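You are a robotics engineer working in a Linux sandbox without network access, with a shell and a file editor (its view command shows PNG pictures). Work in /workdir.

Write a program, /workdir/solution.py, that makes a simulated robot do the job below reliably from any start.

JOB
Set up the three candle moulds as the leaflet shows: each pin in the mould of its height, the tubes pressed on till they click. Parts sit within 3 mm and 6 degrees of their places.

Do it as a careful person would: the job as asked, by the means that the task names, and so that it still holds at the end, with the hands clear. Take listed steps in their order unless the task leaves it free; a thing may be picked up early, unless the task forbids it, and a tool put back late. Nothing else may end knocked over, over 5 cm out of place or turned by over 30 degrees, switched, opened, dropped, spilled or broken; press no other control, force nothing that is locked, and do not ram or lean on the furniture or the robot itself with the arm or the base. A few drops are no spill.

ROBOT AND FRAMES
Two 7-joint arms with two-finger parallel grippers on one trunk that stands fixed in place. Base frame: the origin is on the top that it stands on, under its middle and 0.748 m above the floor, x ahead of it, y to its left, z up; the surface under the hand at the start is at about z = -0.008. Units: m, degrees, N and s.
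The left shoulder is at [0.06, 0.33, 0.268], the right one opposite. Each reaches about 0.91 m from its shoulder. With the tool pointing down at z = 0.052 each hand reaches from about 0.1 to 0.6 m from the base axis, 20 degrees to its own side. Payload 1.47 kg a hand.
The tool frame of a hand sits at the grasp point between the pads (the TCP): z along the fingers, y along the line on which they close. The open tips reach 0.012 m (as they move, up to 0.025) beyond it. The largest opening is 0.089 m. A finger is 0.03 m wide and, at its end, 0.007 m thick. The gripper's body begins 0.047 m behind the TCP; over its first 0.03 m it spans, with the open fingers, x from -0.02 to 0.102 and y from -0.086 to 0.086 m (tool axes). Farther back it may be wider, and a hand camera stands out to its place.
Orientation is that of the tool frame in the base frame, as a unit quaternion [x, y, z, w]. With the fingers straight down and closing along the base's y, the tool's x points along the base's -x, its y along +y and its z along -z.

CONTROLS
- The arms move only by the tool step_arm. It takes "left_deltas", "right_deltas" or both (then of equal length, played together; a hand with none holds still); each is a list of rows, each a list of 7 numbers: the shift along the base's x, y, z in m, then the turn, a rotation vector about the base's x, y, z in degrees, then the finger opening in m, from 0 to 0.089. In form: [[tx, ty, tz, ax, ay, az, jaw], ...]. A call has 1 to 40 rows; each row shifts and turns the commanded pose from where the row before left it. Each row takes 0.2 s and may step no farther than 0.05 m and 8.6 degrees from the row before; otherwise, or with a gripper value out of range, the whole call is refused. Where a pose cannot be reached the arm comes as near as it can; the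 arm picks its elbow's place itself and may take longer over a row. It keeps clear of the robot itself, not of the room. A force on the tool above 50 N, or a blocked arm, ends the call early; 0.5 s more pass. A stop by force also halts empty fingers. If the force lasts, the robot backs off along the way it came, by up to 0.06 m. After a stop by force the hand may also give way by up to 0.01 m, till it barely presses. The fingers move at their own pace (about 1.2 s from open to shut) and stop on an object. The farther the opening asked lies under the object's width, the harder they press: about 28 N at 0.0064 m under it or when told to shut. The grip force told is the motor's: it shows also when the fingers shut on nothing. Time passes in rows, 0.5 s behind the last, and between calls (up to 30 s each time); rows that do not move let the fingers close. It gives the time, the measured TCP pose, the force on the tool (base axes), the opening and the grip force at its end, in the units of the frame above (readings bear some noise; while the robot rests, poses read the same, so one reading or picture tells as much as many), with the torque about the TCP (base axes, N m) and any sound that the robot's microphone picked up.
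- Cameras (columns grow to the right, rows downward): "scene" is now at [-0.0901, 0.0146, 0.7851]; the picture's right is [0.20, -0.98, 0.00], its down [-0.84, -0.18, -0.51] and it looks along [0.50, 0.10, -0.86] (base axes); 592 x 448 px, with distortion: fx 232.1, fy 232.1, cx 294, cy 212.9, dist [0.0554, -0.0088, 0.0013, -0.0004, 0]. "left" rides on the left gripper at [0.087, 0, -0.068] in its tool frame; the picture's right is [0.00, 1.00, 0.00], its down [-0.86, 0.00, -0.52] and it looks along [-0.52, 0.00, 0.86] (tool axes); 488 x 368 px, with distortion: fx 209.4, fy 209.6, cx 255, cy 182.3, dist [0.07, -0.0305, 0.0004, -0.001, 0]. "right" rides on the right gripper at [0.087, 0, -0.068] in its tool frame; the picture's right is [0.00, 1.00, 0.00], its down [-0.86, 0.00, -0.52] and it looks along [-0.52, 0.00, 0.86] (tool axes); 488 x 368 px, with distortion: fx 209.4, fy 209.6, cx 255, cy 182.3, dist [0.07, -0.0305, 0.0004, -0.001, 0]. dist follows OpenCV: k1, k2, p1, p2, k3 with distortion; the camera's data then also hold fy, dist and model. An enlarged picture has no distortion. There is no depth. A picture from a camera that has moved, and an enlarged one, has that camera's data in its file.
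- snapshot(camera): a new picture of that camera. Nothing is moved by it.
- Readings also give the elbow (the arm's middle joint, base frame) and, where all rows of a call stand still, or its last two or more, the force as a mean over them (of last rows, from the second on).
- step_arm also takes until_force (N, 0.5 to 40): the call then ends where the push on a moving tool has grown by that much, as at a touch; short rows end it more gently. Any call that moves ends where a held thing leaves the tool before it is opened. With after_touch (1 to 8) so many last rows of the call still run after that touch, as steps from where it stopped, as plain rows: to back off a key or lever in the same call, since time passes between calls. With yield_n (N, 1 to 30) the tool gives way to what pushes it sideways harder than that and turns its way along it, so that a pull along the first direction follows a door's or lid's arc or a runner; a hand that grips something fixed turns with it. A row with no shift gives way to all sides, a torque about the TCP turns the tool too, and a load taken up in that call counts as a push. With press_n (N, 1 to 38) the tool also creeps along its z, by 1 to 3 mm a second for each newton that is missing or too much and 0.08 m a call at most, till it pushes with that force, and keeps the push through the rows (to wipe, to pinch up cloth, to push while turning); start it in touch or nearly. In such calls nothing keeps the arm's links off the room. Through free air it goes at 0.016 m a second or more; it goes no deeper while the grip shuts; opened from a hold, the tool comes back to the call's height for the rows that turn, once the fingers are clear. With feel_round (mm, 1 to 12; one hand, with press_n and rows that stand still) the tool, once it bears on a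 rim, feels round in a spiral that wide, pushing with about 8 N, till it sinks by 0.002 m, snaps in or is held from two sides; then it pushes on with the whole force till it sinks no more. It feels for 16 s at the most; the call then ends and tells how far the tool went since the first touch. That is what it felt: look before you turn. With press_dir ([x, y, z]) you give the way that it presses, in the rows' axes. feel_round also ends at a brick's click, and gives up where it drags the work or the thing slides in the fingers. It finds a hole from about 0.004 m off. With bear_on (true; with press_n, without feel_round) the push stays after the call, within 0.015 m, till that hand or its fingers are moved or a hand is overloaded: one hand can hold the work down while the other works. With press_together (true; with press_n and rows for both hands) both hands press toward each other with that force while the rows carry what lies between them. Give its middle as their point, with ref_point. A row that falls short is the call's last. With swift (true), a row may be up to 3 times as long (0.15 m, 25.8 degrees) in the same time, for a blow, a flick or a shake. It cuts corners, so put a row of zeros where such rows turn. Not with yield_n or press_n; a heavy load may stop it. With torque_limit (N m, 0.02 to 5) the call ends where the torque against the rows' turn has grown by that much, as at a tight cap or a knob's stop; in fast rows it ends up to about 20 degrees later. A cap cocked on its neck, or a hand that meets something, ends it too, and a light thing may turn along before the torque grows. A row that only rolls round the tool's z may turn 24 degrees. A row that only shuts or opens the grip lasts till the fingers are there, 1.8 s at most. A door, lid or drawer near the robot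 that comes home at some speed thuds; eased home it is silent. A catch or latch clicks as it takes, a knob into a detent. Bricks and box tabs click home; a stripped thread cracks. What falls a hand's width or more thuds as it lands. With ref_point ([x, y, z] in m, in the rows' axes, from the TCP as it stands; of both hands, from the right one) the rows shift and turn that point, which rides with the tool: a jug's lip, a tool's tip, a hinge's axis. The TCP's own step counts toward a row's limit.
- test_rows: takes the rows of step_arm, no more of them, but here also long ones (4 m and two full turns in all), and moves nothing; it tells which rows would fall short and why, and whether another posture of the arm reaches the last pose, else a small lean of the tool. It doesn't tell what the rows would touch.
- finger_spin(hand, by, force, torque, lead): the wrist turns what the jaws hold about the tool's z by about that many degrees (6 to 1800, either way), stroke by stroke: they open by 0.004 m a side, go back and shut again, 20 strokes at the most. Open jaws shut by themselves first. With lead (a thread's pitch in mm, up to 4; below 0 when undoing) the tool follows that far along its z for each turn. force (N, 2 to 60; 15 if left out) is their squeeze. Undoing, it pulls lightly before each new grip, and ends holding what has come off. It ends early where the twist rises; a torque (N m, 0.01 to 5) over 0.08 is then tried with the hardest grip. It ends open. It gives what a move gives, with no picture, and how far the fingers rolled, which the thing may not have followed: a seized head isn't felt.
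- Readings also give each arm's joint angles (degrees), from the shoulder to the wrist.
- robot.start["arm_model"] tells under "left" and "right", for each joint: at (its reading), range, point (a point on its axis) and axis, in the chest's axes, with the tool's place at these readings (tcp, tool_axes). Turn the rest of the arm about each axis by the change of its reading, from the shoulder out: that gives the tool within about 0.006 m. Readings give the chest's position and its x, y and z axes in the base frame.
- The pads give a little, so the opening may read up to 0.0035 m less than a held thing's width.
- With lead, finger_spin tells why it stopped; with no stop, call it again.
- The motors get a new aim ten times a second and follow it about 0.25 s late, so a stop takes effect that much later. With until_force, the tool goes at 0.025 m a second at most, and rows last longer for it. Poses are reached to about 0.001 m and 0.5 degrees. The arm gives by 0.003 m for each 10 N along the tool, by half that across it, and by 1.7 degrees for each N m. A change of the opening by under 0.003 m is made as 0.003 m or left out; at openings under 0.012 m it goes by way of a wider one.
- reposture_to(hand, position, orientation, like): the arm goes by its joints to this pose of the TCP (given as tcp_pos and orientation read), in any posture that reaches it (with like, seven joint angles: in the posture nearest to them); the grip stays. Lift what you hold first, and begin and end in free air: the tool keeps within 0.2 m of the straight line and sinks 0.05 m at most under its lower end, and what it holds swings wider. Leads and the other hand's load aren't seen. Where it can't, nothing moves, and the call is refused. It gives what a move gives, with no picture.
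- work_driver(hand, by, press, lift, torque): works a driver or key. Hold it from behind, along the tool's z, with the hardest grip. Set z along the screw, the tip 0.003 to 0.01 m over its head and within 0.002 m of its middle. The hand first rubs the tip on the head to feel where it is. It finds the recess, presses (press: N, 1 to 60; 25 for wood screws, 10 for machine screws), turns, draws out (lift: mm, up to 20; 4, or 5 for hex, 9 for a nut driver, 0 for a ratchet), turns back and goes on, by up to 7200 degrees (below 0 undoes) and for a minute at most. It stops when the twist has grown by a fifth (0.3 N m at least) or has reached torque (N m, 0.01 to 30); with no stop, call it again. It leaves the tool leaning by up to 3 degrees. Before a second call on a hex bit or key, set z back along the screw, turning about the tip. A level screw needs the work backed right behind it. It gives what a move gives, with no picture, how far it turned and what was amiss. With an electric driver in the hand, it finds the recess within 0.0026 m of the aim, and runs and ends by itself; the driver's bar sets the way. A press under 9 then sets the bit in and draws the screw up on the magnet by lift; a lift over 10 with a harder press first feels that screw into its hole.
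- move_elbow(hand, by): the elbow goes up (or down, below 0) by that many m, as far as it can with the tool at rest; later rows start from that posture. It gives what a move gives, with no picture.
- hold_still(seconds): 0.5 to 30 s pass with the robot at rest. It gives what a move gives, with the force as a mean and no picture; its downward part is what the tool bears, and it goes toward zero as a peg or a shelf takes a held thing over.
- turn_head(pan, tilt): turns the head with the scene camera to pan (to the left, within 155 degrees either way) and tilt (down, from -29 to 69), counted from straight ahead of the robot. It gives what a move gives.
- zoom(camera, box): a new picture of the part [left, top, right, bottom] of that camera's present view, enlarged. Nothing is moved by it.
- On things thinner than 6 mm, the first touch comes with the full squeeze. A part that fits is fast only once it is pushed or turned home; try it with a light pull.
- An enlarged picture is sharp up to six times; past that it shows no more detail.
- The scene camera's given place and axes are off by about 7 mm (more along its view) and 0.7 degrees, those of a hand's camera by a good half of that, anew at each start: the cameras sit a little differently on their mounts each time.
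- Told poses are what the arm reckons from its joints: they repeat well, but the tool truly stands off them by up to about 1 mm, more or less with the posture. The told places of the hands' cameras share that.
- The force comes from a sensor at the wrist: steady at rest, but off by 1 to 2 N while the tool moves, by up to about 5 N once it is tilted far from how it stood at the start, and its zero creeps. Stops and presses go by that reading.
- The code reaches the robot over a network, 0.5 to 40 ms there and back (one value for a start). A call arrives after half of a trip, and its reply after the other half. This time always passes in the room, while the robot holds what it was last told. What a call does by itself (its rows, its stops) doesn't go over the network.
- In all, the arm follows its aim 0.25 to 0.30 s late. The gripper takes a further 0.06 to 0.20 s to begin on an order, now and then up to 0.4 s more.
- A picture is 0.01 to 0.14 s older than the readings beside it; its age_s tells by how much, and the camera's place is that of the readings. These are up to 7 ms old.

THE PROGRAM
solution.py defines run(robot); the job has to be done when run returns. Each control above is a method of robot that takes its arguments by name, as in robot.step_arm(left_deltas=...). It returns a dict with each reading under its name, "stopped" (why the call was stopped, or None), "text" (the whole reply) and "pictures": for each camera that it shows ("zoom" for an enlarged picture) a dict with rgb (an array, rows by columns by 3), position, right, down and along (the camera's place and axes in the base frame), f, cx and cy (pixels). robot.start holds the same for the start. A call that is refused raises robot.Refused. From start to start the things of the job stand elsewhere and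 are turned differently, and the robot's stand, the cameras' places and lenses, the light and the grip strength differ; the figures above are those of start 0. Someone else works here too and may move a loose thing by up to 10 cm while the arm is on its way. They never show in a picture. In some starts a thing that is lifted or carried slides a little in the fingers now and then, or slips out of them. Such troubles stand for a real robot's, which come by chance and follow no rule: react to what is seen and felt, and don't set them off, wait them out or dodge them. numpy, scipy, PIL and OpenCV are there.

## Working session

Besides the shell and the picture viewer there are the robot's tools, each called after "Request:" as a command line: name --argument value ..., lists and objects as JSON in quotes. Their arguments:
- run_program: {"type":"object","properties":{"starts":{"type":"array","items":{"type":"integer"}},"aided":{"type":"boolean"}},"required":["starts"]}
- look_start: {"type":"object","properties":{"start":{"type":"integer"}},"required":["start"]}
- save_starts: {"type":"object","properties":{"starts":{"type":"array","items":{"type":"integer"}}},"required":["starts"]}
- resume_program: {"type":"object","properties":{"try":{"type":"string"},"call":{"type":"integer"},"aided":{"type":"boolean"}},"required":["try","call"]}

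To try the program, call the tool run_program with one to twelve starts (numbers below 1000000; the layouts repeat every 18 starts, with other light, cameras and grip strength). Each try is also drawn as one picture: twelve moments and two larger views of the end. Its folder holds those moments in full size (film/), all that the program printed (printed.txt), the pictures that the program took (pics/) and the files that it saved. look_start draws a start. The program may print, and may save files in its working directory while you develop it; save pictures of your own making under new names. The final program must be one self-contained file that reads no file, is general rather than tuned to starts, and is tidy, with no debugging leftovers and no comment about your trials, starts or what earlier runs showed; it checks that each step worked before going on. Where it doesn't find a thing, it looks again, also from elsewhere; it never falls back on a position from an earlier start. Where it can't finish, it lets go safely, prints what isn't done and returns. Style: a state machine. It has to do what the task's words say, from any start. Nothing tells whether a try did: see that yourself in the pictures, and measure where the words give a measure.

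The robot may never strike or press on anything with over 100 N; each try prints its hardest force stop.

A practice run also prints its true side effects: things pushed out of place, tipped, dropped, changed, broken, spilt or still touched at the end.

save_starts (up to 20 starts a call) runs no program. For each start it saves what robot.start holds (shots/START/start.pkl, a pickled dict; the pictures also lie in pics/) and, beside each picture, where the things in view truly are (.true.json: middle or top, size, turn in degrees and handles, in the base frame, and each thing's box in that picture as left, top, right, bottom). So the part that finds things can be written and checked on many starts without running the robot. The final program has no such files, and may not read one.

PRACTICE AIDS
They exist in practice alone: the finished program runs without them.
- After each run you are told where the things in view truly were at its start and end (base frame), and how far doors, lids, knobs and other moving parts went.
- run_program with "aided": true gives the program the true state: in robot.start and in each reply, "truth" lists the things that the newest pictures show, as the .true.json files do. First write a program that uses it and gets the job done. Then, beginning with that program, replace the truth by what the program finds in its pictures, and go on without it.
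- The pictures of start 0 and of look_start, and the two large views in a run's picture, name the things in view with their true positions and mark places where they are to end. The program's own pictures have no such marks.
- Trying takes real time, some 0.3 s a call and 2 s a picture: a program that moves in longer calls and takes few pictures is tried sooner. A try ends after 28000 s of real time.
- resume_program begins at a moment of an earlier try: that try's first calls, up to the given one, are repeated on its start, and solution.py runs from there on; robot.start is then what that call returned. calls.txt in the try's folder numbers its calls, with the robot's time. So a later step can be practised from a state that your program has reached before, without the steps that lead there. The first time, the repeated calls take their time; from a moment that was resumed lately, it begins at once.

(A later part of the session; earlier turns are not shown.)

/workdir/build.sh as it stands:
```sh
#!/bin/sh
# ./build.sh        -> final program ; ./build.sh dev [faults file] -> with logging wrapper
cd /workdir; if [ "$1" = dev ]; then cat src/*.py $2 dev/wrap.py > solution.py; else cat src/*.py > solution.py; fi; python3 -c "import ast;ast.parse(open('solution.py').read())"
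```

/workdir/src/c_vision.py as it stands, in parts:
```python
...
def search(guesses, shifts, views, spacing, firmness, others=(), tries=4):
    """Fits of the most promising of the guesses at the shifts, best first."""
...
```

Request:
run_program --starts '[146,147,148,149,150,151,152,153,154,155,156,157]' --aided true

```text
start 146: the program ran to its end; ended at 898 s after 485 calls; force stops 0; side effects: none; picture: runs/050_start146/film.png
truly, at the start (base frame, m): mould plate middle [0.354, 0.087, -0.001], turned -30.0 degrees; small mould plug middle [0.356, 0.367, 0.006], turned -98.0 degrees; small centring cap middle [0.472, -0.238, 0.002], turned 4.0 degrees; medium mould plug middle [0.345, 0.292, 0.006], turned -98.0 degrees; medium centring cap middle [0.386, -0.243, 0.002], turned 4.0 degrees; large mould plug middle [0.366, 0.442, 0.006], turned -98.0 degrees; large centring cap middle [0.3, -0.249, 0.002], turned 4.0 degrees; small mould tube middle [0.395, -0.338, 0.008], turned 14.0 degrees; medium mould tube middle [0.294, -0.155, 0.027], turned 4.0 degrees; large mould tube middle [0.391, -0.178, 0.018], turned 89.0 degrees; leaflet middle [0.62, 0.224, 0.124], turned -88.0 degrees; tube tray middle [0.383, -0.196, -0.003], turned 4.0 degrees; yellow t-shirt middle [0.632, -0.28, 0.025], its own corners (two of the hem, then the upper outer ends) [[0.537, -0.316, -0.005], [0.629, -0.315, -0.007], [0.704, -0.348, -0.005], [0.594, -0.186, -0.008]], the middle of its top edge [0.725, -0.235, 0.002], 23% lying open
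truly, at the end (base frame, m): mould plate middle [0.354, 0.087, -0.001], turned -30.0 degrees; small centring cap middle [0.276, 0.131, 0.056], turned -30.0 degrees; medium mould plug middle [0.354, 0.088, 0.011], turned -104.0 degrees; medium centring cap middle [0.355, 0.088, 0.07], turned -30.0 degrees; large mould plug middle [0.432, 0.043, 0.011], turned 149.0 degrees; long wick pin middle [0.432, 0.043, 0.055], turned -100.0 degrees; large centring cap middle [0.432, 0.043, 0.085], turned 150.0 degrees; small mould tube middle [0.277, 0.131, 0.032], turned -53.0 degrees; medium mould tube middle [0.354, 0.088, 0.04], turned 5.0 degrees; large mould tube middle [0.432, 0.043, 0.047], turned -114.0 degrees; creased cotton square middle [0.441, 0.877, 0.132], its own corners [[0.256, 1.017, 0.133], [0.264, 0.751, 0.132], [0.609, 0.75, 0.135], [0.601, 1.016, 0.132]], 100% lying open; plug tray middle [0.312, 0.373, 0.001], turned -98.0 degrees; iron heat dial middle [0.089, 0.847, 0.206], turned to 0.0 degrees (shut 0.0, open 270.0); iron middle [0.089, 0.861, 0.203], turned -87.0 degrees; ironing board middle [0.438, 0.878, -0.31], turned 3.0 degrees
truly, parts that move: iron heat dial turns from 0 (shut) to 270 (open) degrees: 0 at the start, 0 to 0 on the way, 0 at the end
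[484] All three moulds are set up.

start 147: the program ran to its end; ended at 965 s after 508 calls; force stops 0; side effects: none; picture: runs/050_start147/film.png
truly, at the start (base frame, m): mould plate middle [0.254, 0.099, 0.006], turned -49.0 degrees; small mould plug middle [0.364, 0.371, 0.012], turned -96.0 degrees; small centring cap middle [0.229, -0.302, 0.008], turned -95.0 degrees; medium mould plug middle [0.356, 0.294, 0.012], turned -96.0 degrees; medium centring cap middle [0.236, -0.22, 0.008], turned -95.0 degrees; large mould plug middle [0.372, 0.447, 0.012], turned -96.0 degrees; long wick pin middle [0.262, 0.381, 0.049], turned -96.0 degrees; large centring cap middle [0.243, -0.138, 0.008], turned -95.0 degrees; small mould tube middle [0.295, -0.286, 0.018], turned -29.0 degrees; medium mould tube middle [0.341, -0.146, 0.034], turned -95.0 degrees; large mould tube middle [0.334, -0.228, 0.041], turned -95.0 degrees; yellow t-shirt middle [0.525, -0.336, 0.032], its own corners (two of the hem, then the upper outer ends) [[0.426, -0.359, 0.001], [0.517, -0.371, -0.001], [0.587, -0.413, 0.002], [0.499, -0.238, -0.001]], the middle of its top edge [0.622, -0.304, 0.008], 23% lying open; leaflet middle [0.564, 0.143, 0.13], turned -92.0 degrees; tube tray middle [0.285, -0.224, 0.003], turned -95.0 degrees
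truly, at the end (base frame, m): mould plate middle [0.254, 0.099, 0.006], turned -49.0 degrees; small mould plug middle [0.194, 0.167, 0.018], turned -87.0 degrees; small centring cap middle [0.195, 0.168, 0.063], turned -48.0 degrees; medium mould plug middle [0.254, 0.099, 0.018], turned -94.0 degrees; medium wick pin middle [0.254, 0.099, 0.054], turned -97.0 degrees; medium centring cap middle [0.254, 0.1, 0.078], turned -49.0 degrees; large mould plug middle [0.314, 0.031, 0.018], turned -17.0 degrees; long wick pin middle [0.314, 0.032, 0.062], turned -93.0 degrees; large centring cap middle [0.314, 0.032, 0.092], turned -48.0 degrees; small mould tube middle [0.194, 0.167, 0.039], turned -93.0 degrees; medium mould tube middle [0.254, 0.099, 0.047], turned -98.0 degrees; large mould tube middle [0.314, 0.031, 0.054], turned -98.0 degrees; creased cotton square middle [0.489, 0.836, 0.138], its own corners [[0.324, 0.999, 0.139], [0.296, 0.735, 0.138], [0.638, 0.688, 0.141], [0.666, 0.953, 0.139]], 100% lying open; plug tray middle [0.32, 0.376, 0.007], turned -96.0 degrees; iron middle [0.137, 0.867, 0.213], turned -95.0 degrees; ironing board middle [0.486, 0.838, -0.304], turned -5.0 degrees
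[280] Setback in PICK: the large tube slipped out of the right hand.
[507] All three moulds are set up.

start 148: the program ran to its end; ended at 884 s after 492 calls; force stops 0; side effects: none; picture: runs/050_start148/film.png
truly, at the start (base frame, m): mould plate middle [0.312, 0.196, 0.0], turned -143.0 degrees; small mould plug middle [0.375, 0.442, 0.006], turned -91.0 degrees; small centring cap middle [0.271, -0.246, 0.002], turned -91.0 degrees; medium mould plug middle [0.374, 0.369, 0.006], turned -91.0 degrees; medium centring cap middle [0.273, -0.161, 0.002], turned -91.0 degrees; large mould plug middle [0.377, 0.515, 0.006], turned -91.0 degrees; long wick pin middle [0.277, 0.444, 0.041], turned -91.0 degrees; large centring cap middle [0.275, -0.076, 0.002], turned -91.0 degrees; small mould tube middle [0.341, -0.222, 0.012], turned 86.0 degrees; medium mould tube middle [0.368, -0.078, 0.026], turned -91.0 degrees; large mould tube middle [0.367, -0.151, 0.017], turned 18.0 degrees; leaflet middle [0.585, 0.088, 0.125], turned -87.0 degrees; yellow t-shirt middle [0.566, -0.258, 0.026], its own corners (two of the hem, then the upper outer ends) [[0.469, -0.288, -0.005], [0.561, -0.293, -0.006], [0.633, -0.331, -0.004], [0.534, -0.162, -0.007]], the middle of its top edge [0.662, -0.22, 0.003], 23% lying open; tube tray middle [0.32, -0.162, -0.003], turned -91.0 degrees; plug tray middle [0.333, 0.443, 0.001], turned -91.0 degrees
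truly, at the end (base frame, m): mould plate middle [0.312, 0.196, 0.0], turned -143.0 degrees; small mould plug middle [0.382, 0.247, 0.011], turned -104.0 degrees; small centring cap middle [0.382, 0.247, 0.054], turned 36.0 degrees; medium mould plug middle [0.313, 0.196, 0.011], turned -90.0 degrees; medium centring cap middle [0.313, 0.197, 0.068], turned -144.0 degrees; large mould plug middle [0.244, 0.145, 0.011], turned 180.0 degrees; long wick pin middle [0.244, 0.145, 0.053], turned -91.0 degrees; large centring cap middle [0.243, 0.145, 0.082], turned -143.0 degrees; small mould tube middle [0.382, 0.247, 0.032], turned -94.0 degrees; medium mould tube middle [0.313, 0.196, 0.039], turned -91.0 degrees; large mould tube middle [0.244, 0.145, 0.046], turned 117.0 degrees; plug tray middle [0.333, 0.443, 0.001], turned -91.0 degrees; creased cotton square middle [0.457, 0.909, 0.133], its own corners [[0.282, 1.062, 0.134], [0.271, 0.796, 0.132], [0.615, 0.771, 0.135], [0.626, 1.037, 0.133]], 100% lying open; iron heat dial middle [0.103, 0.903, 0.215], turned to 0.0 degrees (shut 0.0, open 270.0)
truly, parts that move: iron heat dial turns from 0 (shut) to 270 (open) degrees: 0 at the start, 0 to 0 on the way, 0 at the end
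[491] All three moulds are set up.

start 149: the program ran to its end; ended at 914 s after 500 calls; force stops 0; side effects: none; picture: runs/050_start149/film.png
truly, at the start (base frame, m): mould plate middle [0.342, 0.082, 0.001], turned 129.0 degrees; small mould plug middle [0.421, 0.379, 0.008], turned -91.0 degrees; small centring cap middle [0.33, -0.304, 0.005], turned -79.0 degrees; medium mould plug middle [0.42, 0.295, 0.008], turned -91.0 degrees; medium centring cap middle [0.316, -0.228, 0.005], turned -79.0 degrees; large mould plug middle [0.422, 0.463, 0.008], turned -91.0 degrees; large centring cap middle [0.301, -0.152, 0.005], turned -79.0 degrees; small mould tube middle [0.487, -0.381, 0.011], turned -23.0 degrees; medium mould tube middle [0.392, -0.135, 0.032], turned -79.0 degrees; large mould tube middle [0.387, -0.204, 0.022], turned -6.0 degrees; tube tray middle [0.361, -0.22, -0.001], turned -79.0 degrees; leaflet middle [0.626, 0.084, 0.125], turned -87.0 degrees; yellow t-shirt middle [0.607, -0.316, 0.027], its own corners (two of the hem, then the upper outer ends) [[0.51, -0.346, -0.004], [0.601, -0.351, -0.006], [0.674, -0.39, -0.003], [0.575, -0.22, -0.006]], the middle of its top edge [0.702, -0.278, 0.003], 23% lying open
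truly, at the end (base frame, m): mould plate middle [0.342, 0.082, 0.001], turned 129.0 degrees; small mould plug middle [0.405, 0.005, 0.015], turned -91.0 degrees; small centring cap middle [0.405, 0.005, 0.064], turned -50.0 degrees; medium mould plug middle [0.343, 0.082, 0.015], turned -91.0 degrees; medium wick pin middle [0.343, 0.082, 0.055], turned -107.0 degrees; medium centring cap middle [0.343, 0.083, 0.08], turned -52.0 degrees; large mould plug middle [0.28, 0.159, 0.015], turned -122.0 degrees; long wick pin middle [0.281, 0.159, 0.063], turned -92.0 degrees; large centring cap middle [0.28, 0.159, 0.096], turned -51.0 degrees; small mould tube middle [0.405, 0.005, 0.038], turned 64.0 degrees; medium mould tube middle [0.343, 0.082, 0.046], turned -49.0 degrees; large mould tube middle [0.28, 0.159, 0.054], turned -94.0 degrees; iron heat dial middle [0.145, 0.847, 0.205], turned to 0.0 degrees (shut 0.0, open 270.0); plug tray middle [0.372, 0.38, 0.004], turned -91.0 degrees; creased cotton square middle [0.499, 0.851, 0.133], its own corners [[0.324, 1.004, 0.135], [0.313, 0.738, 0.133], [0.657, 0.713, 0.136], [0.668, 0.979, 0.134]], 100% lying open; iron middle [0.146, 0.861, 0.202], turned -91.0 degrees
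truly, parts that move: iron heat dial turns from 0 (shut) to 270 (open) degrees: 0 at the start, 0 to 0 on the way, 0 at the end
[285] Setback in PICK: the large tube slipped out of the right hand.
[499] All three moulds are set up.

start 150: the program ran to its end; ended at 1175 s after 601 calls; force stops 0; side effects: none; picture: runs/050_start150/film.png
truly, at the start (base frame, m): mould plate middle [0.286, 0.05, 0.001], turned -5.0 degrees; small mould plug middle [0.366, 0.388, 0.007], turned -95.0 degrees; small centring cap middle [0.301, -0.305, 0.004], turned -90.0 degrees; medium mould plug middle [0.36, 0.309, 0.007], turned -95.0 degrees; medium centring cap middle [0.302, -0.217, 0.004], turned -90.0 degrees; large mould plug middle [0.373, 0.467, 0.007], turned -95.0 degrees; large centring cap middle [0.302, -0.129, 0.004], turned -90.0 degrees; small mould tube middle [0.356, -0.306, 0.014], turned -147.0 degrees; medium mould tube middle [0.391, -0.129, 0.03], turned -90.0 degrees; large mould tube middle [0.414, -0.212, 0.02], turned 89.0 degrees; leaflet middle [0.575, 0.076, 0.125], turned -93.0 degrees; tube tray middle [0.346, -0.217, -0.002], turned -90.0 degrees; yellow t-shirt middle [0.595, -0.308, 0.026], its own corners (two of the hem, then the upper outer ends) [[0.498, -0.34, -0.004], [0.59, -0.344, -0.006], [0.663, -0.381, -0.004], [0.561, -0.213, -0.007]], the middle of its top edge [0.689, -0.269, 0.003], 23% lying open
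truly, at the end (base frame, m): mould plate middle [0.286, 0.05, 0.001], turned -5.0 degrees; small mould plug middle [0.193, 0.058, 0.013], turned -166.0 degrees; small centring cap middle [0.193, 0.058, 0.06], turned -6.0 degrees; medium mould plug middle [0.286, 0.05, 0.013], turned -90.0 degrees; medium centring cap middle [0.286, 0.05, 0.075], turned 175.0 degrees; large mould plug middle [0.379, 0.04, 0.013], turned -46.0 degrees; long wick pin middle [0.379, 0.04, 0.059], turned -94.0 degrees; large centring cap middle [0.379, 0.04, 0.09], turned -6.0 degrees; small mould tube middle [0.193, 0.058, 0.035], turned -149.0 degrees; medium mould tube middle [0.286, 0.05, 0.043], turned -91.0 degrees; large mould tube middle [0.379, 0.04, 0.05], turned -127.0 degrees; creased cotton square middle [0.462, 0.856, 0.133], its own corners [[0.284, 1.005, 0.134], [0.278, 0.739, 0.133], [0.623, 0.721, 0.136], [0.628, 0.988, 0.133]], 100% lying open; plug tray middle [0.321, 0.392, 0.003], turned -95.0 degrees; iron heat dial middle [0.109, 0.843, 0.216], turned to 0.0 degrees (shut 0.0, open 270.0); iron middle [0.109, 0.858, 0.212], turned -90.0 degrees; ironing board middle [0.458, 0.858, -0.309], turned 0.0 degrees
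truly, parts that move: iron heat dial turns from 0 (shut) to 270 (open) degrees: 0 at the start, 0 to 0 on the way, 0 at the end
[183] Setback in MOUNT: the small pin slipped out of the left hand.
[264] Setback in PICK: the small pin slipped out of the right hand.
[568] Setback in VERIFY: the large cap is not in its place.
[600] All three moulds are set up.

start 151: the program ran to its end; ended at 866 s after 485 calls; force stops 0; side effects: none; picture: runs/050_start151/film.png
truly, at the start (base frame, m): mould plate middle [0.244, 0.061, -0.001], turned 5.0 degrees; small mould plug middle [0.415, 0.316, 0.006], turned -90.0 degrees; small centring cap middle [0.279, -0.346, 0.002], turned -93.0 degrees; medium mould plug middle [0.415, 0.239, 0.006], turned -90.0 degrees; medium centring cap middle [0.284, -0.267, 0.002], turned -93.0 degrees; large mould plug middle [0.416, 0.392, 0.006], turned -90.0 degrees; large centring cap middle [0.288, -0.188, 0.002], turned -93.0 degrees; small mould tube middle [0.393, -0.363, 0.012], turned -115.0 degrees; medium mould tube middle [0.381, -0.194, 0.027], turned -93.0 degrees; large mould tube middle [0.39, -0.29, 0.018], turned 91.0 degrees; leaflet middle [0.621, 0.085, 0.124], turned -99.0 degrees; tube tray middle [0.33, -0.27, -0.003], turned -93.0 degrees; yellow t-shirt middle [0.568, -0.387, 0.025], its own corners (two of the hem, then the upper outer ends) [[0.469, -0.41, -0.005], [0.56, -0.421, -0.007], [0.63, -0.465, -0.005], [0.543, -0.289, -0.008]], the middle of its top edge [0.666, -0.355, 0.002], 23% lying open
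truly, at the end (base frame, m): mould plate middle [0.244, 0.061, -0.001], turned 5.0 degrees; small mould plug middle [0.154, 0.054, 0.012], turned 52.0 degrees; small centring cap middle [0.155, 0.054, 0.056], turned 5.0 degrees; medium mould plug middle [0.244, 0.061, 0.012], turned -68.0 degrees; medium centring cap middle [0.244, 0.061, 0.071], turned 6.0 degrees; large mould plug middle [0.334, 0.068, 0.012], turned 0.0 degrees; long wick pin middle [0.334, 0.068, 0.055], turned -90.0 degrees; large centring cap middle [0.334, 0.069, 0.086], turned 4.0 degrees; small mould tube middle [0.154, 0.054, 0.033], turned -95.0 degrees; medium mould tube middle [0.244, 0.061, 0.04], turned -101.0 degrees; large mould tube middle [0.334, 0.068, 0.048], turned -39.0 degrees; creased cotton square middle [0.537, 0.785, 0.132], its own corners [[0.373, 0.949, 0.133], [0.344, 0.685, 0.132], [0.686, 0.637, 0.135], [0.714, 0.901, 0.132]], 100% lying open; ironing board middle [0.534, 0.787, -0.31], turned -5.0 degrees; yellow t-shirt middle [0.568, -0.387, 0.025], its own corners (two of the hem, then the upper outer ends) [[0.469, -0.41, -0.005], [0.56, -0.421, -0.007], [0.63, -0.465, -0.005], [0.543, -0.289, -0.008]], the middle of its top edge [0.666, -0.355, 0.002], 23% lying open; plug tray middle [0.371, 0.316, 0.001], turned -90.0 degrees; tube tray middle [0.33, -0.27, -0.003], turned -93.0 degrees
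[484] All three moulds are set up.

start 152: the program ran to its end; ended at 912 s after 482 calls; force stops 0; side effects: none; picture: runs/050_start152/film.png
truly, at the start (base frame, m): mould plate middle [0.219, 0.102, -0.001], turned 163.0 degrees; small mould plug middle [0.36, 0.375, 0.005], turned -95.0 degrees; small centring cap middle [0.29, -0.275, 0.002], turned -80.0 degrees; medium mould plug middle [0.353, 0.298, 0.005], turned -95.0 degrees; medium centring cap middle [0.275, -0.194, 0.002], turned -80.0 degrees; large mould plug middle [0.367, 0.452, 0.005], turned -95.0 degrees; large centring cap middle [0.26, -0.113, 0.002], turned -80.0 degrees; small mould tube middle [0.353, -0.256, 0.012], turned 77.0 degrees; medium mould tube middle [0.353, -0.096, 0.027], turned -80.0 degrees; large mould tube middle [0.406, -0.334, 0.014], turned -52.0 degrees; leaflet middle [0.6, 0.134, 0.123], turned -92.0 degrees; yellow t-shirt middle [0.573, -0.284, 0.025], its own corners (two of the hem, then the upper outer ends) [[0.476, -0.314, -0.006], [0.567, -0.319, -0.008], [0.64, -0.358, -0.005], [0.541, -0.188, -0.008]], the middle of its top edge [0.668, -0.246, 0.001], 23% lying open; tube tray middle [0.321, -0.186, -0.003], turned -80.0 degrees
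truly, at the end (base frame, m): mould plate middle [0.219, 0.102, -0.001], turned 163.0 degrees; small mould plug middle [0.306, 0.074, 0.011], turned -136.0 degrees; small centring cap middle [0.306, 0.075, 0.056], turned -17.0 degrees; medium mould plug middle [0.219, 0.102, 0.011], turned -89.0 degrees; medium centring cap middle [0.219, 0.103, 0.071], turned -16.0 degrees; large mould plug middle [0.132, 0.128, 0.011], turned -62.0 degrees; long wick pin middle [0.132, 0.128, 0.055], turned -96.0 degrees; large centring cap middle [0.133, 0.129, 0.086], turned -18.0 degrees; small mould tube middle [0.306, 0.074, 0.032], turned -105.0 degrees; medium mould tube middle [0.219, 0.102, 0.04], turned -109.0 degrees; large mould tube middle [0.132, 0.128, 0.047], turned -106.0 degrees; plug tray middle [0.316, 0.379, 0.001], turned -95.0 degrees; creased cotton square middle [0.465, 0.883, 0.131], its own corners [[0.29, 1.036, 0.133], [0.279, 0.77, 0.131], [0.623, 0.745, 0.134], [0.634, 1.011, 0.132]], 100% lying open; iron middle [0.112, 0.892, 0.209], turned -91.0 degrees; ironing board middle [0.461, 0.884, -0.311], turned -1.0 degrees
[481] All three moulds are set up.

start 153: the program ran to its end; ended at 907 s after 501 calls; force stops 0; side effects: none; picture: runs/050_start153/film.png
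truly, at the start (base frame, m): mould plate middle [0.272, 0.046, 0.003], turned -9.0 degrees; small mould plug middle [0.388, 0.369, 0.009], turned -103.0 degrees; small centring cap middle [0.274, -0.283, 0.006], turned -91.0 degrees; medium mould plug middle [0.37, 0.294, 0.009], turned -103.0 degrees; medium centring cap middle [0.276, -0.199, 0.006], turned -91.0 degrees; large mould plug middle [0.405, 0.444, 0.009], turned -103.0 degrees; large centring cap middle [0.278, -0.114, 0.006], turned -91.0 degrees; small mould tube middle [0.466, -0.298, 0.012], turned 58.0 degrees; medium mould tube middle [0.367, -0.116, 0.031], turned -91.0 degrees; large mould tube middle [0.358, -0.221, 0.022], turned 0.0 degrees; yellow t-shirt middle [0.578, -0.3, 0.029], its own corners (two of the hem, then the upper outer ends) [[0.48, -0.329, -0.002], [0.572, -0.335, -0.004], [0.644, -0.374, -0.001], [0.546, -0.204, -0.004]], the middle of its top edge [0.673, -0.263, 0.006], 23% lying open; tube tray middle [0.321, -0.2, 0.001], turned -91.0 degrees; leaflet middle [0.608, 0.206, 0.128], turned -95.0 degrees
truly, at the end (base frame, m): mould plate middle [0.272, 0.046, 0.003], turned -9.0 degrees; small mould plug middle [0.183, 0.059, 0.015], turned -106.0 degrees; small centring cap middle [0.183, 0.06, 0.06], turned -8.0 degrees; medium mould plug middle [0.273, 0.047, 0.015], turned -104.0 degrees; medium centring cap middle [0.273, 0.047, 0.075], turned -8.0 degrees; large mould plug middle [0.363, 0.032, 0.015], turned -109.0 degrees; long wick pin middle [0.363, 0.032, 0.059], turned -104.0 degrees; large centring cap middle [0.363, 0.032, 0.09], turned -11.0 degrees; small mould tube middle [0.183, 0.059, 0.037], turned -150.0 degrees; medium mould tube middle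 [0.273, 0.047, 0.044], turned -52.0 degrees; large mould tube middle [0.363, 0.032, 0.052], turned -139.0 degrees; plug tray middle [0.344, 0.379, 0.005], turned -103.0 degrees; creased cotton square middle [0.476, 0.868, 0.135], its own corners [[0.303, 1.022, 0.137], [0.29, 0.756, 0.135], [0.634, 0.728, 0.138], [0.646, 0.995, 0.136]], 100% lying open; iron middle [0.123, 0.879, 0.21], turned -92.0 degrees; ironing board middle [0.473, 0.869, -0.306], turned -2.0 degrees
[72] Setback in PICK: the small plug is not where it was.
[500] All three moulds are set up.

start 154: the program ran to its end; ended at 922 s after 491 calls; force stops 0; side effects: none; picture: runs/050_start154/film.png
truly, at the start (base frame, m): mould plate middle [0.243, 0.164, -0.001], turned -149.0 degrees; small mould plug middle [0.324, 0.448, 0.005], turned -92.0 degrees; small centring cap middle [0.253, -0.248, 0.002], turned -88.0 degrees; medium mould plug middle [0.321, 0.366, 0.005], turned -92.0 degrees; medium centring cap middle [0.25, -0.162, 0.002], turned -88.0 degrees; large mould plug middle [0.326, 0.53, 0.005], turned -92.0 degrees; long wick pin middle [0.215, 0.453, 0.045], turned -92.0 degrees; large centring cap middle [0.246, -0.075, 0.002], turned -88.0 degrees; small mould tube middle [0.385, -0.244, 0.012], turned 89.0 degrees; medium mould tube middle [0.345, -0.071, 0.029], turned -88.0 degrees; large mould tube middle [0.366, -0.156, 0.019], turned -42.0 degrees; yellow t-shirt middle [0.551, -0.241, 0.024], its own corners (two of the hem, then the upper outer ends) [[0.456, -0.276, -0.007], [0.548, -0.276, -0.008], [0.622, -0.31, -0.006], [0.513, -0.147, -0.009]], the middle of its top edge [0.644, -0.197, 0.001], 23% lying open; tube tray middle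 [0.299, -0.16, -0.004], turned -88.0 degrees; leaflet middle [0.547, 0.258, 0.123], turned -90.0 degrees
truly, at the end (base frame, m): mould plate middle [0.243, 0.164, -0.001], turned -149.0 degrees; small mould plug middle [0.326, 0.214, 0.012], turned -89.0 degrees; small centring cap middle [0.326, 0.214, 0.06], turned 31.0 degrees; medium mould plug middle [0.243, 0.164, 0.012], turned -120.0 degrees; medium centring cap middle [0.244, 0.163, 0.076], turned -152.0 degrees; large mould plug middle [0.159, 0.114, 0.012], turned -133.0 degrees; long wick pin middle [0.159, 0.115, 0.059], turned -95.0 degrees; large centring cap middle [0.16, 0.115, 0.091], turned -150.0 degrees; small mould tube middle [0.326, 0.214, 0.035], turned 121.0 degrees; medium mould tube middle [0.243, 0.164, 0.042], turned -83.0 degrees; large mould tube middle [0.159, 0.114, 0.05], turned 122.0 degrees; plug tray middle [0.276, 0.449, 0.001], turned -92.0 degrees; creased cotton square middle [0.369, 0.918, 0.131], its own corners [[0.185, 1.059, 0.132], [0.191, 0.793, 0.13], [0.536, 0.789, 0.134], [0.53, 1.056, 0.131]], 100% lying open; leaflet middle [0.547, 0.258, 0.123], turned -90.0 degrees; ironing board middle [0.366, 0.919, -0.311], turned 2.0 degrees
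truly, parts that move: iron heat dial turns from 0 (shut) to 270 (open) degrees: 0 at the start, 0 to 0 on the way, 0 at the end
[490] All three moulds are set up.

start 155: the program ran to its end; ended at 967 s after 507 calls; force stops 0; side effects: none; picture: runs/050_start155/film.png
truly, at the start (base frame, m): mould plate middle [0.254, 0.184, 0.006], turned -19.0 degrees; small mould plug middle [0.375, 0.44, 0.013], turned -97.0 degrees; small centring cap middle [0.28, -0.238, 0.009], turned -91.0 degrees; medium mould plug middle [0.366, 0.36, 0.013], turned -97.0 degrees; medium wick pin middle [0.277, 0.524, 0.044], turned -97.0 degrees; medium centring cap middle [0.282, -0.162, 0.009], turned -91.0 degrees; large mould plug middle [0.385, 0.519, 0.013], turned -97.0 degrees; long wick pin middle [0.266, 0.452, 0.051], turned -97.0 degrees; large centring cap middle [0.284, -0.086, 0.009], turned -91.0 degrees; small mould tube middle [0.446, -0.32, 0.015], turned -67.0 degrees; medium mould tube middle [0.388, -0.088, 0.035], turned -91.0 degrees; large mould tube middle [0.386, -0.165, 0.043], turned -91.0 degrees; leaflet middle [0.594, 0.194, 0.131], turned -86.0 degrees; tube tray middle [0.334, -0.163, 0.004], turned -91.0 degrees; yellow t-shirt middle [0.58, -0.26, 0.032], its own corners (two of the hem, then the upper outer ends) [[0.483, -0.29, 0.001], [0.575, -0.295, -0.001], [0.647, -0.334, 0.002], [0.548, -0.164, -0.001]], the middle of its top edge [0.676, -0.222, 0.009], 23% lying open; plug tray middle [0.329, 0.445, 0.008], turned -97.0 degrees
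truly, at the end (base frame, m): mould plate middle [0.254, 0.184, 0.006], turned -19.0 degrees; small mould plug middle [0.164, 0.215, 0.019], turned 149.0 degrees; small centring cap middle [0.164, 0.215, 0.066], turned 161.0 degrees; medium mould plug middle [0.254, 0.185, 0.019], turned -107.0 degrees; medium centring cap middle [0.254, 0.185, 0.081], turned -19.0 degrees; large mould plug middle [0.342, 0.154, 0.019], turned -106.0 degrees; long wick pin middle [0.342, 0.154, 0.064], turned -101.0 degrees; large centring cap middle [0.342, 0.154, 0.096], turned -19.0 degrees; small mould tube middle [0.164, 0.215, 0.041], turned -135.0 degrees; medium mould tube middle [0.254, 0.185, 0.049], turned -62.0 degrees; large mould tube middle [0.342, 0.154, 0.056], turned -90.0 degrees; plug tray middle [0.329, 0.445, 0.008], turned -97.0 degrees; creased cotton square middle [0.473, 0.907, 0.138], its own corners [[0.298, 1.06, 0.14], [0.287, 0.794, 0.138], [0.631, 0.769, 0.141], [0.642, 1.035, 0.139]], 100% lying open; iron middle [0.12, 0.917, 0.209], turned -91.0 degrees
[506] All three moulds are set up.

start 156: the program ran to its end; ended at 1177 s after 573 calls; force stops 0; side effects: none; picture: runs/050_start156/film.png
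truly, at the start (base frame, m): mould plate middle [0.232, 0.196, 0.004], turned 177.0 degrees; small mould plug middle [0.354, 0.409, 0.01], turned -90.0 degrees; small centring cap middle [0.361, -0.234, 0.007], turned -3.0 degrees; medium mould plug middle [0.354, 0.333, 0.01], turned -90.0 degrees; medium centring cap middle [0.272, -0.229, 0.007], turned -3.0 degrees; large mould plug middle [0.354, 0.485, 0.01], turned -90.0 degrees; long wick pin middle [0.25, 0.408, 0.046], turned -90.0 degrees; large centring cap middle [0.183, -0.225, 0.007], turned -3.0 degrees; small mould tube middle [0.365, -0.145, 0.024], turned -3.0 degrees; medium mould tube middle [0.188, -0.136, 0.032], turned -3.0 degrees; large mould tube middle [0.314, -0.353, 0.018], turned -160.0 degrees; leaflet middle [0.542, 0.099, 0.128], turned -93.0 degrees; yellow t-shirt middle [0.518, -0.296, 0.03], its own corners (two of the hem, then the upper outer ends) [[0.42, -0.323, -0.001], [0.511, -0.331, -0.003], [0.582, -0.372, 0.0], [0.489, -0.199, -0.003]], the middle of its top edge [0.615, -0.262, 0.006], 23% lying open; tube tray middle [0.274, -0.185, 0.001], turned -3.0 degrees
truly, at the end (base frame, m): mould plate middle [0.232, 0.196, 0.004], turned 177.0 degrees; small mould plug middle [0.322, 0.192, 0.016], turned -89.0 degrees; small centring cap middle [0.322, 0.191, 0.06], turned 177.0 degrees; medium mould plug middle [0.232, 0.197, 0.016], turned -76.0 degrees; medium centring cap middle [0.233, 0.197, 0.075], turned -4.0 degrees; large mould plug middle [0.143, 0.201, 0.016], turned 65.0 degrees; long wick pin middle [0.143, 0.2, 0.059], turned -135.0 degrees; large centring cap middle [0.143, 0.2, 0.089], turned 178.0 degrees; small mould tube middle [0.322, 0.192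, 0.037], turned -66.0 degrees; medium mould tube middle [0.232, 0.197, 0.044], turned -33.0 degrees; large mould tube middle [0.143, 0.201, 0.051], turned -150.0 degrees; plug tray middle [0.309, 0.409, 0.006], turned -90.0 degrees; creased cotton square middle [0.448, 0.874, 0.136], its own corners [[0.279, 1.032, 0.138], [0.259, 0.767, 0.136], [0.602, 0.73, 0.139], [0.622, 0.996, 0.137]], 100% lying open; ironing board middle [0.445, 0.875, -0.306], turned -3.0 degrees; yellow t-shirt middle [0.518, -0.296, 0.03], its own corners (two of the hem, then the upper outer ends) [[0.42, -0.323, -0.001], [0.511, -0.331, -0.003], [0.582, -0.372, 0.0], [0.489, -0.199, -0.003]], the middle of its top edge [0.615, -0.262, 0.006], 23% lying open
[181] Setback in PICK: the small pin slipped out of the left hand.
[274] Setback in MOUNT: the small pin slipped out of the left hand.
[454] Setback in VERIFY: the left hand has no clear way to [0.1 0.2 0.1].
[572] All three moulds are set up.

start 157: the program ran to its end; ended at 894 s after 486 calls; force stops 0; side effects: none; picture: runs/050_start157/film.png
truly, at the start (base frame, m): mould plate middle [0.285, 0.103, 0.002], turned -153.0 degrees; small mould plug middle [0.411, 0.404, 0.009], turned -83.0 degrees; small centring cap middle [0.32, -0.279, 0.005], turned -90.0 degrees; medium mould plug middle [0.42, 0.325, 0.009], turned -83.0 degrees; medium centring cap middle [0.32, -0.195, 0.005], turned -90.0 degrees; large mould plug middle [0.402, 0.484, 0.009], turned -83.0 degrees; long wick pin middle [0.302, 0.39, 0.047], turned -83.0 degrees; large centring cap middle [0.321, -0.11, 0.005], turned -90.0 degrees; small mould tube middle [0.388, -0.352, 0.011], turned 93.0 degrees; medium mould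 tube middle [0.411, -0.111, 0.032], turned -90.0 degrees; large mould tube middle [0.416, -0.235, 0.022], turned -14.0 degrees; leaflet middle [0.625, 0.153, 0.126], turned -90.0 degrees; tube tray middle [0.365, -0.195, 0.0], turned -90.0 degrees; yellow t-shirt middle [0.613, -0.287, 0.028], its own corners (two of the hem, then the upper outer ends) [[0.517, -0.318, -0.003], [0.609, -0.322, -0.005], [0.681, -0.359, -0.002], [0.58, -0.192, -0.005]], the middle of its top edge [0.708, -0.247, 0.004], 23% lying open
truly, at the end (base frame, m): mould plate middle [0.328, 0.037, 0.002], turned -148.0 degrees; small mould plug middle [0.409, 0.087, 0.015], turned -77.0 degrees; small centring cap middle [0.409, 0.087, 0.062], turned 32.0 degrees; medium mould plug middle [0.329, 0.037, 0.015], turned -91.0 degrees; medium centring cap middle [0.329, 0.037, 0.077], turned -149.0 degrees; large mould plug middle [0.248, -0.014, 0.015], turned -15.0 degrees; long wick pin middle [0.248, -0.014, 0.061], turned -101.0 degrees; large centring cap middle [0.248, -0.013, 0.093], turned 32.0 degrees; small mould tube middle [0.409, 0.087, 0.037], turned -179.0 degrees; medium mould tube middle [0.329, 0.037, 0.045], turned -91.0 degrees; large mould tube middle [0.248, -0.014, 0.053], turned -55.0 degrees; plug tray middle [0.364, 0.399, 0.004], turned -83.0 degrees; creased cotton square middle [0.483, 0.878, 0.134], its own corners [[0.305, 1.028, 0.136], [0.299, 0.762, 0.134], [0.644, 0.743, 0.137], [0.65, 1.009, 0.135]], 100% lying open; ironing board middle [0.479, 0.879, -0.308], turned 0.0 degrees
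[24] Setback in SURVEY: the views of the plate disagree.
[485] All three moulds are set up.
```

```bash
cd /workdir && grep -h "^END" runs/050*/log.txt | sed 's/plug[012][^a-z]*z[-0-9]*t[0-9]* //g; s/  */ /g' | cut -c1-230; grep -c UNEXPECTED runs/050*/log.txt | tr '\n' ' ' | sed 's/runs.050_start//g; s/.log.txt//g'; dev/L 050_start150 548 568 150; dev/L 050_start156 450 460 150
```

```text
END pin0[ 0 -1]z0t0 pin1[0 1]z0t0 pin2[0 1]z0t0 tube0[1 0]z0t180 tube1[-1 1]z0t0 tube2[0 1]z0t0 cap0[ 0 -1]z1t0y0 cap1[0 1]z0t0y0 cap2[0 1]z1t0y0
END pin0[-1 0]z-1t0 pin1[0 0]z-1t0 pin2[-1 1]z-1t0 tube0[ 0 -1]z-1t180 tube1[0 0]z-1t0 tube2[0 1]z-1t0 cap0[0 1]z-0t0y1 cap1[-1 1]z0t0y0 cap2[-1 1]z-1t0y1
END pin0[-1 1]z0t0 pin1[-1 0]z0t0 pin2[-1 0]z0t0 tube0[-1 1]z0t0 tube1[-1 1]z0t0 tube2[-1 0]z0t180 cap0[-1 1]z-0t0y-1 cap1[-1 0]z-0t0y-1 cap2[ 0 -1]z-0t0y0
END pin0[-1 -1]z-0t0 pin1[-1 -1]z-0t0 pin2[-1 -1]z-0t0 tube0[-1 -1]z-0t0 tube1[-1 -1]z-0t0 tube2[0 0]z-0t180 cap0[-1 -1]z-0t0y1 cap1[ 0 -1]z-1t0y-1 cap2[0 0]z-1t0y0
END pin0[0 0]z1t0 pin1[0 0]z1t0 pin2[ 0 -2]z1t0 tube0[0 0]z1t0 tube1[0 0]z1t0 tube2[ 0 -2]z1t180 cap0[0 0]z1t0y-1 cap1[0 0]z1t0y0 cap2[ 0 -2]z0t0y-1
END pin0[0 1]z0t0 pin1[0 0]z0t0 pin2[ 0 -1]z0t0 tube0[0 1]z0t0 tube1[0 0]z0t0 tube2[ 0 -1]z0t0 cap0[1 1]z0t0y0 cap1[0 0]z0t0y1 cap2[0 0]z1t0y-1
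END pin0[0 1]z0t0 pin1[0 0]z0t0 pin2[0 1]z0t0 tube0[0 1]z0t180 tube1[0 0]z0t0 tube2[0 1]z0t0 cap0[0 0]z-0t0y0 cap1[ 0 -1]z-0t0y1 cap2[-1 -1]z-0t0y-1
END pin0[0 0]z0t0 pin1[1 0]z0t0 pin2[1 0]z0t0 tube0[ 1 -1]z0t180 tube1[1 1]z0t0 tube2[1 0]z0t0 cap0[1 0]z1t0y1 cap1[1 1]z-0t0y1 cap2[1 0]z-0t0y-2
END pin0[0 0]z0t0 pin1[0 0]z0t0 pin2[ 0 -1]z0t1 tube0[0 0]z0t180 tube1[0 0]z0t0 tube2[1 0]z0t180 cap0[0 0]z-0t0y0 cap1[0 1]z0t0y-3 cap2[-1 -1]z0t0y-1
END pin0[0 0]z-0t0 pin1[0 1]z-0t0 pin2[-1 0]z-0t0 tube0[-1 0]z1t0 tube1[0 1]z1t0 tube2[-1 0]z-0t0 cap0[-1 0]z-0t0y0 cap1[0 1]z0t0y0 cap2[-1 0]z0t0y0
END pin0[ 1 -1]z-1t180 pin1[0 0]z-1t0 pin2[-1 1]z-1t0 tube0[ 0 -1]z-1t0 tube1[ 0 -1]z-1t0 tube2[-1 0]z-1t0 cap0[0 0]z-1t0y0 cap1[-1 -1]z-0t0y-1 cap2[-1 1]z0t0y1
END pin0[-1 1]z-0t0 pin1[-1 1]z-0t0 pin2[0 1]z-0t0 tube0[-1 1]z-0t0 tube1[-1 1]z-0t0 tube2[0 1]z-0t180 cap0[-1 1]z0t0y0 cap1[-1 1]z-0t0y-1 cap2[0 0]z-1t0y0
146:0 147:0 148:0 149:0 150:0 151:0 152:0 153:0 154:0 155:0 156:0 157:0  #548 1077.2 r repo [382.9 40.2 196.2] yaw 100 [41 6 8 115 -1 59 -51] F [0.1 0.9 -0.2] [-0.13 0.02 0.01] w 54.3/27 
 sight large tube [379.3 39.3 50.3] tilt 0.1 sc 0.81 err [0.3 -0.7 0.3] ttilt 180 moved [-0.6 -0.5 -0.5]
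 pin large pin [381.6 38.7 58.9] tilt 3.2 sc 0.39 err [0.6 -0.3 0.9] ttilt 3
 #550 1078.6 r repo [379.6 39.2 163.4] yaw 85 [42 8 7 119 -1 54 -35] F [-0.1 0.8 -0.3] [-0.13 -0.01 0.01] w 54.3/28 
 load large cap [379.5 39.2 145. ] tilt 1.3 sc 0.72 err [0.5 -0.8 -0. ] ttilt 0 spinerr -0.3 in tool [-0.2 -0.1 25.9] [1.4 0. ]
 sight large tube [379.4 39.5 50.7] tilt 0.1 sc 0.73 err [0.4 -0.5 0.7] ttilt 180 moved [-0.5 -0.4 -0. ]
 #552 1080.4 r step? [378.6 39. 139. ] yaw 85 F [0.2 0.9 -0.2] [-0.14 0.04 0.01] w 54.3/28 
 load large cap [378.6 39. 120.5] tilt 0.2 sc 0.74 err [-0.4 -1. -0.5] ttilt 1 spinerr -0.1 in tool [-0.5 0. 25.9] [1.3 -0.1]
 sight large tube [379.3 39.1 50.7] tilt 0.3 sc 0.69 err [0.3 -0.9 0.7] ttilt 180 moved [-0.1 -0.4 -0. ]
 #554 1084.3 r step? [378.8 38.8 120.6] yaw 85 F [0.0 0.5 -0.3] [-0.07 0.01 0.01] w 54.3/28 
 load large cap [378.9 39.2 102.3] tilt 0.7 sc 0.77 err [-0.1 -0.8 -0.7] ttilt 2 spinerr -0.5 in tool [-0.3 0. 25.7] [1. -0.]
 sight large tube [379.2 39.4 50.7] tilt 0.2 sc 0.53 err [0.2 -0.6 0.7] ttilt 180 moved [-0.1 0.3 -0. ]
 #556 1086.1 r step? [379.6 39.3 115.4] yaw 85 F [0.0 0.8 -0.2] [-0.12 0.01 0.01] w 54.3/27 TOUCH 
 #557 1088.7 r step [379.4 39.5 114.2] yaw 84 F [0.0 0.9 -0.3] [-0.14 0.01 0.01] w 54.3/27 
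 #558 1091.2 r step [379.7 39.5 112.5] yaw 84 F [-0.1 0.7 0.2] [-0.14 0.03 0.01] w 54.3/27 
 #559 1093.8 r step [379.7 39.5 111.5] yaw 84 F [0.2 0.8 -0.1] [-0.15 0.05 0.01] w 54.3/28 
 #560 1096.3 r step [379.5 39.4 110.1] yaw 85 F [-0.1 1.1 0.0] [-0.16 0.0 0.01] w 54.3/27 
 #561 1097.1 r step [379.5 39.4 110.1] yaw 85 F [-0.2 1.2 -0.1] [-0.18 -0.02 0.0] w 54.3/27 
 #562 1098.3 r step? [379.6 39.6 108.3] yaw 85 F [0.3 0.9 0.4] [-0.15 0.06 0.01] w 54.3/27 TOUCH 
 release -0.3 high
 #563 1099.7 r step [379.6 39.6 108.3] yaw 85 F [0.3 1.0 0.1] [-0.15 0.05 0.01] w 70.5/0 
 #564 1101.0 r step [379.6 38.7 153.7] yaw 85 F [-0.1 0.8 -0.4] [-0.13 0.0 0.0] w 70.5/0 
== VERIFY ('cap' 2) t 1101.0 cpu 237
 #565 1103.3 r step [379.5 40.3 146.4] yaw 85 F [-0.1 1.0 0.5] w 70.5/0 
 #567 1106.1 r repo [379.3 39.4 147.1] yaw -16 [49 9 0 120 0 51 65] F [-0.2 1.0 0.0] w 70.5/0 
 study large cap [379.7 40. 90.5] tilt 0.2 sc 0.85 err [-0.3 -1. 0.5] ttilt 0 spinerr 0.1
PRINT Setback in VERIFY: the large cap is not in its place.
== LET_GO ('cap' 2) t 1106.1 cpu 240
 #450 918.8 l step [142.3 200.5 141.1] yaw -60 F [0.0 0.5 0.7] w 36.4/0 
== VERIFY ('tube' 2) t 918.8 cpu 190
 #451 920.0 l step [142.3 200.5 141.1] yaw -60 F [-0.1 0.6 0.5] w 50.4/0 
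 #452 922.3 l repo [142.2 201.1 142. ] yaw -80 [113 -37 -36 159 155 -55 -162] F [0.2 0.8 0.6] w 50.4/0 
 #454 924.5 l step [169. 159.4 199.5] yaw -80 F [0.0 0.6 0.9] w 50.4/0 
PRINT Setback in VERIFY: the left hand has no clear way to [0.1 0.2 0.1].
== LET_GO ('tube' 2) t 924.5 cpu 193
 #455 926.4 l step [169. 159.7 200.6] yaw -80 F [0.2 0.6 0.7] w 50.4/0 
== PRESS ('tube' 2) t 926.4 cpu 193
== VERIFY ('tube' 2) t 926.4 cpu 193
 #456 929.5 l repo [248. 175.8 252.6] yaw 34 [56 -22 -1 135 165 -62 -84] F [0.0 0.7 0.6] w 50.4/0 
 #457 931.6 l repo [353. -54.8 333.1] yaw 31 [52 -22 3 135 162 0 -81] F [0.5 0.8 0.4] w 50.4/0 
 #458 935.6 l repo [370.4 -113.7 470.6] yaw 31 [54 -22 2 135 4 0 76] F [0.6 1.0 0.8] w 50.4/0 
 #459 937.7 l repo [278.4 18. 257.4] yaw 25 [52 -22 3 135 1 62 79] F [0.0 0.6 0.8] w 50.4/0 
 #460 938.9 l step [278.9 17.1 308.5] yaw 25 F [0.1 0.5 0.9] w 50.4/0 
```

```bash
cd /workdir && ./build.sh && cp solution.py dev/final_v1.py
sed -n '215,$p' src/c_vision.py; grep -n "open(\|pickle\|truth\|print(" solution.py
```

```text
    return float(rating(*totals))


def freedom(shift, tilt, scale=FIXED, axes=np.eye(3)):
    """How firmly a fit holds to its first guess: spreads in mm and degrees along the axes, and of the scale."""
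    firmness = np.eye(7) / scale ** 2
    firmness[:3, :3] = axes / np.square(np.multiply(shift, MM)) @ axes.T
    firmness[3:6, 3:6] = axes / np.square(np.radians(tilt)) @ axes.T
    return firmness


def fit(thing, views, firmness, reach, others=(), pivot=None, mount_error=None):
    """The thing, moved till its outline lies on the edges that are within reach.

    With a mount error, that is fitted as well, in place.
    """
    prior = np.diag(np.repeat([0, 1 / 0.005 ** 2, 1 / 0.01 ** 2], [7, 3, 3]))
    prior[:7, :7] = firmness
    count = 7 if mount_error is None else 13
    pivot = thing.middle if pivot is None else pivot
    change = np.zeros(13)
    for tolerance in np.geomspace(reach, 0.5 * MM, 7 if mount_error is None else 24):
        normal, pull = prior.copy(), -prior @ change
        for view in views:
            points, tangents = view.visible_outline(thing, others)
            met, offset, slope = view.match(points, tangents, tolerance)
            weight = met / ((0.5 * MM) ** 2 + view.project(points)[1] ** 2 + tolerance ** 2)
            lever = points - pivot
            effect = np.c_[slope, np.cross(lever, slope), (lever * slope).sum(1),
                           -slope @ view.axes, np.cross(slope, points - view.eye) @ view.axes]
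            normal += effect.T @ (effect * weight[:, None])
            pull += effect.T @ (offset * weight)
        step = np.linalg.solve(normal[:count, :count], pull[:count])
        change[:count] += step
        thing = thing.moved(step[:3] + step[6] * (thing.foot - pivot), cv2.Rodrigues(step[3:6])[0], pivot)
        thing.scale *= 1 + step[6]
        pivot = pivot + step[:3]
        if mount_error is not None:
            mount_error += step[7:]
            for view in views:
                view.correct(mount_error)
    thing.score = rate(thing, views, others)
    return thing


def end_contrast(pin, views, others, top=True):
    """How plainly the pin's sides show just short of one end and not beyond it (-1 to 1)."""
    shares = []
    for start in (-13, 2):
        beyond = (start + np.arange(11)) * MM
        axis_points = pin.top + np.outer(beyond, pin.axis) if top else pin.foot - np.outer(beyond, pin.axis)
        met, weight = 0.0, 2.0
        for view in views:
            sideways = np.cross(unit(view.eye - axis_points[5]), pin.axis)
            points = np.vstack([axis_points + side * pin.radius * unit(sideways) for side in (1, -1)])
            points = points[view.shows(points) & view.unhidden(points, others)]
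            met += sideways @ sideways * view.match(points, pin.axis, 0.7 * MM)[0].sum()
            weight += sideways @ sideways * len(points)
        shares.append(met / weight)
    return shares[0] - shares[1]


def centred(pin, views, others):
    """A lying pin, slid along itself to where both ends show best and scored by the worse one; an upright one by its top."""
    slides, ends = (steps(-18 * MM, 18 * MM, 2 * MM), (False, True)) if pin.lies else ([0], [True])
    slid = [pin.moved(pin.axis * by) for by in slides]
    contrasts = np.array([[end_contrast(other, views, others, top) for top in ends] for other in slid])
    best = contrasts.sum(1).argmax()
    slid[best].score = min(*contrasts[best], pin.score)
    return slid[best]


def promise(guess, shifts, views, tolerance, others):
    """How well the guess roughly goes with the views at each of the shifts."""
    return rating(*sum(view.scan(guess, shifts, tolerance, others) for view in views))


def search(guesses, shifts, views, spacing, firmness, others=(), tries=4):
    """Fits of the most promising of the guesses at the shifts, best first."""
    leads, hiding = [], others if np.abs(shifts).max() < TILE / 2 else ()
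    for guess in guesses:
        scores = promise(guess, shifts, views, 1.1 * spacing, hiding)
        if guess.kind == "pin":  # Other straight edges run on beyond a pin's ends.
            for way in (-1, 1):
                scores -= 0.4 * promise(guess.moved(way * guess.height * guess.axis), shifts, views, 1.1 * spacing, ())
        leads.append((scores.max(), guess.moved(shifts[scores.argmax()])))
    tried = []
    for _, lead in sorted(leads, key=lambda pair: -pair[0]):
        ends = lead.hull[::7]
        if all(np.abs(ends - other.hull[::7]).max() > 1.5 * spacing for other in tried):
            tried.append(lead)
        if len(tried) == tries * (4 if lead.kind == "pin" else 1):
            break
    fits = [fit(lead, views, firmness, spacing, others) for lead in tried]
    fits = [centred(thing, views, others) if thing.kind == "pin" else thing for thing in fits]
    return sorted(fits, key=lambda thing: -thing.score)


def level_shifts(reach, spacing):
    return grid(steps(-reach, reach, spacing), steps(-reach, reach, spacing), [0])


# --------------------------------------------------------------- searching

RESTING = freedom((20, 20, 4), (6, 6, 30))
UPRIGHT = freedom((20, 20, 2), (FIXED, FIXED, 30))

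# The ways in which each kind may lie on a level top, as (heading, lean).
REST_POSES = {
    "plug": [(0, 0), (0, 180)] + [(yaw, 114) for yaw in range(0, 360, 24)],
    "pin": [(0, 0)] + [(yaw, 90) for yaw in range(0, 180, 6)],
    "tube": [(0, 0)] + [(yaw, 90) for yaw in range(0, 180, 10)],
    "cap": [(yaw, lean) for yaw in range(0, 180, 20) for lean in (0, 90, 180)],
    "stand": [(0, 0)],
    "ring": [(0, 0)],
}


def laid_down(kind, size, scale, spot, axes):
    """A part with its middle over the spot and its lowest point level with it."""
    thing = Thing(kind, size, np.zeros(3), axes, scale)
    return thing.moved(spot - flat(thing.middle) - UP * thing.hull[:, 2].min())


def sweep(kind, size, scale, spots, views, others=(), tries=8):
    """Fits of a part that lies in the tile round any of the spots, best first."""
    poses = [laid_down(kind, size, scale, 0, attitude(*pose)) for pose in REST_POSES[kind]]
    guesses = [pose.moved(spot) for spot in spots for pose in poses]
    firmness = RESTING if kind in KINDS else UPRIGHT
    return search(guesses, level_shifts(TILE / 2, 4 * MM), views, 4 * MM, firmness, others, tries)


def tumble(part, views, others):
    """The best fits of a part near its place: with its top up, on its side, and with its top down. A pin only lies."""
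    shifts = grid(steps(-16, 16, 4), steps(-16, 16, 4), steps(-16, 24, 4)) * MM
    families = [[(yaw, lean) for lean in leans for yaw in steps(0, 360, 18 / max(np.sin(np.radians(lean)), 0.05))[1:]]
                for leans in ((0, 18, 36), (54, 72, 90, 108, 126), (144, 162, 180))]
    if part.kind == "pin":
        spread, tilt = (25, 20) if part.lies else (90, 40)
        families = [grid(heading(part.axis) + steps(-spread, spread, 5), 90 + steps(-tilt, tilt, 10))]
    for family in families:
        guesses = [part.moved(0, attitude(yaw, lean) @ part.axes.T) for yaw, lean in family]
        yield search(guesses, shifts, views, 4 * MM, freedom((9, 9, 9), (15, 15, 15)), others, tries=3)[0]


def tiles(centre, reach):
    return centre + level_shifts(reach - TILE / 2, TILE)


def find_plate(views, centre, scale=None):
    """The plate that best joins two rings of different colours, or None."""
    rings = [ring for size in range(3) for ring in sweep("ring", size, scale or 1.0, tiles(centre, 0.32), views, tries=4)]
    firmness = freedom((20, 20, 1), (FIXED, FIXED, 5), FIXED if scale else 0.05)
    plates = []
    for first, second in itertools.combinations(rings, 2):
        pitch = flat(second.foot - first.foot) / max(second.size - first.size, FIXED)
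        measured = np.linalg.norm(pitch) / (RING_PITCH * MM)
        if 0.82 < measured < 1.18:
            middle = flat(first.foot + pitch * (1 - first.size)) + UP * centre[2]
            guess = Thing("plate", 0, middle, attitude(heading(pitch)), scale or measured)
            plates.append(fit(guess, views, firmness, 5 * MM))
    return max((plate for plate in plates if plate.score > 0.3), key=lambda plate: plate.score, default=None)


def standing_pin(size, foot, scale, views, others):
    """A pin of one length, fitted to one that stands loosely on this foot and scored by how its top end shows."""
    upright, pivot = Thing("pin", size, foot, np.eye(3), scale), foot + UP * 7 * MM
    guesses = [upright.moved(0, turn(lean, length(lean)), pivot) for lean in level_shifts(7.5, 1.5) if length(lean) < 8]
    guesses.sort(key=lambda guess: -promise(guess, np.zeros((1, 3)), views, 1.6 * MM, others))
    firmness = freedom((0.5, 0.5, FIXED), (4, 4, FIXED))
    pin = max((fit(guess, views, firmness, 1.5 * MM, others, pivot) for guess in guesses[:3]), key=lambda pin: pin.score)
    pin.score = end_contrast(pin, views, others) * ramp(pin.score, 0.15, 0.3)
    return pin
1342:                print(f"Setback in {state.name}: {trouble}.")
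1348:        print(f"Not done: {', '.join(undone)}." if undone else "All three moulds are set up.")
```

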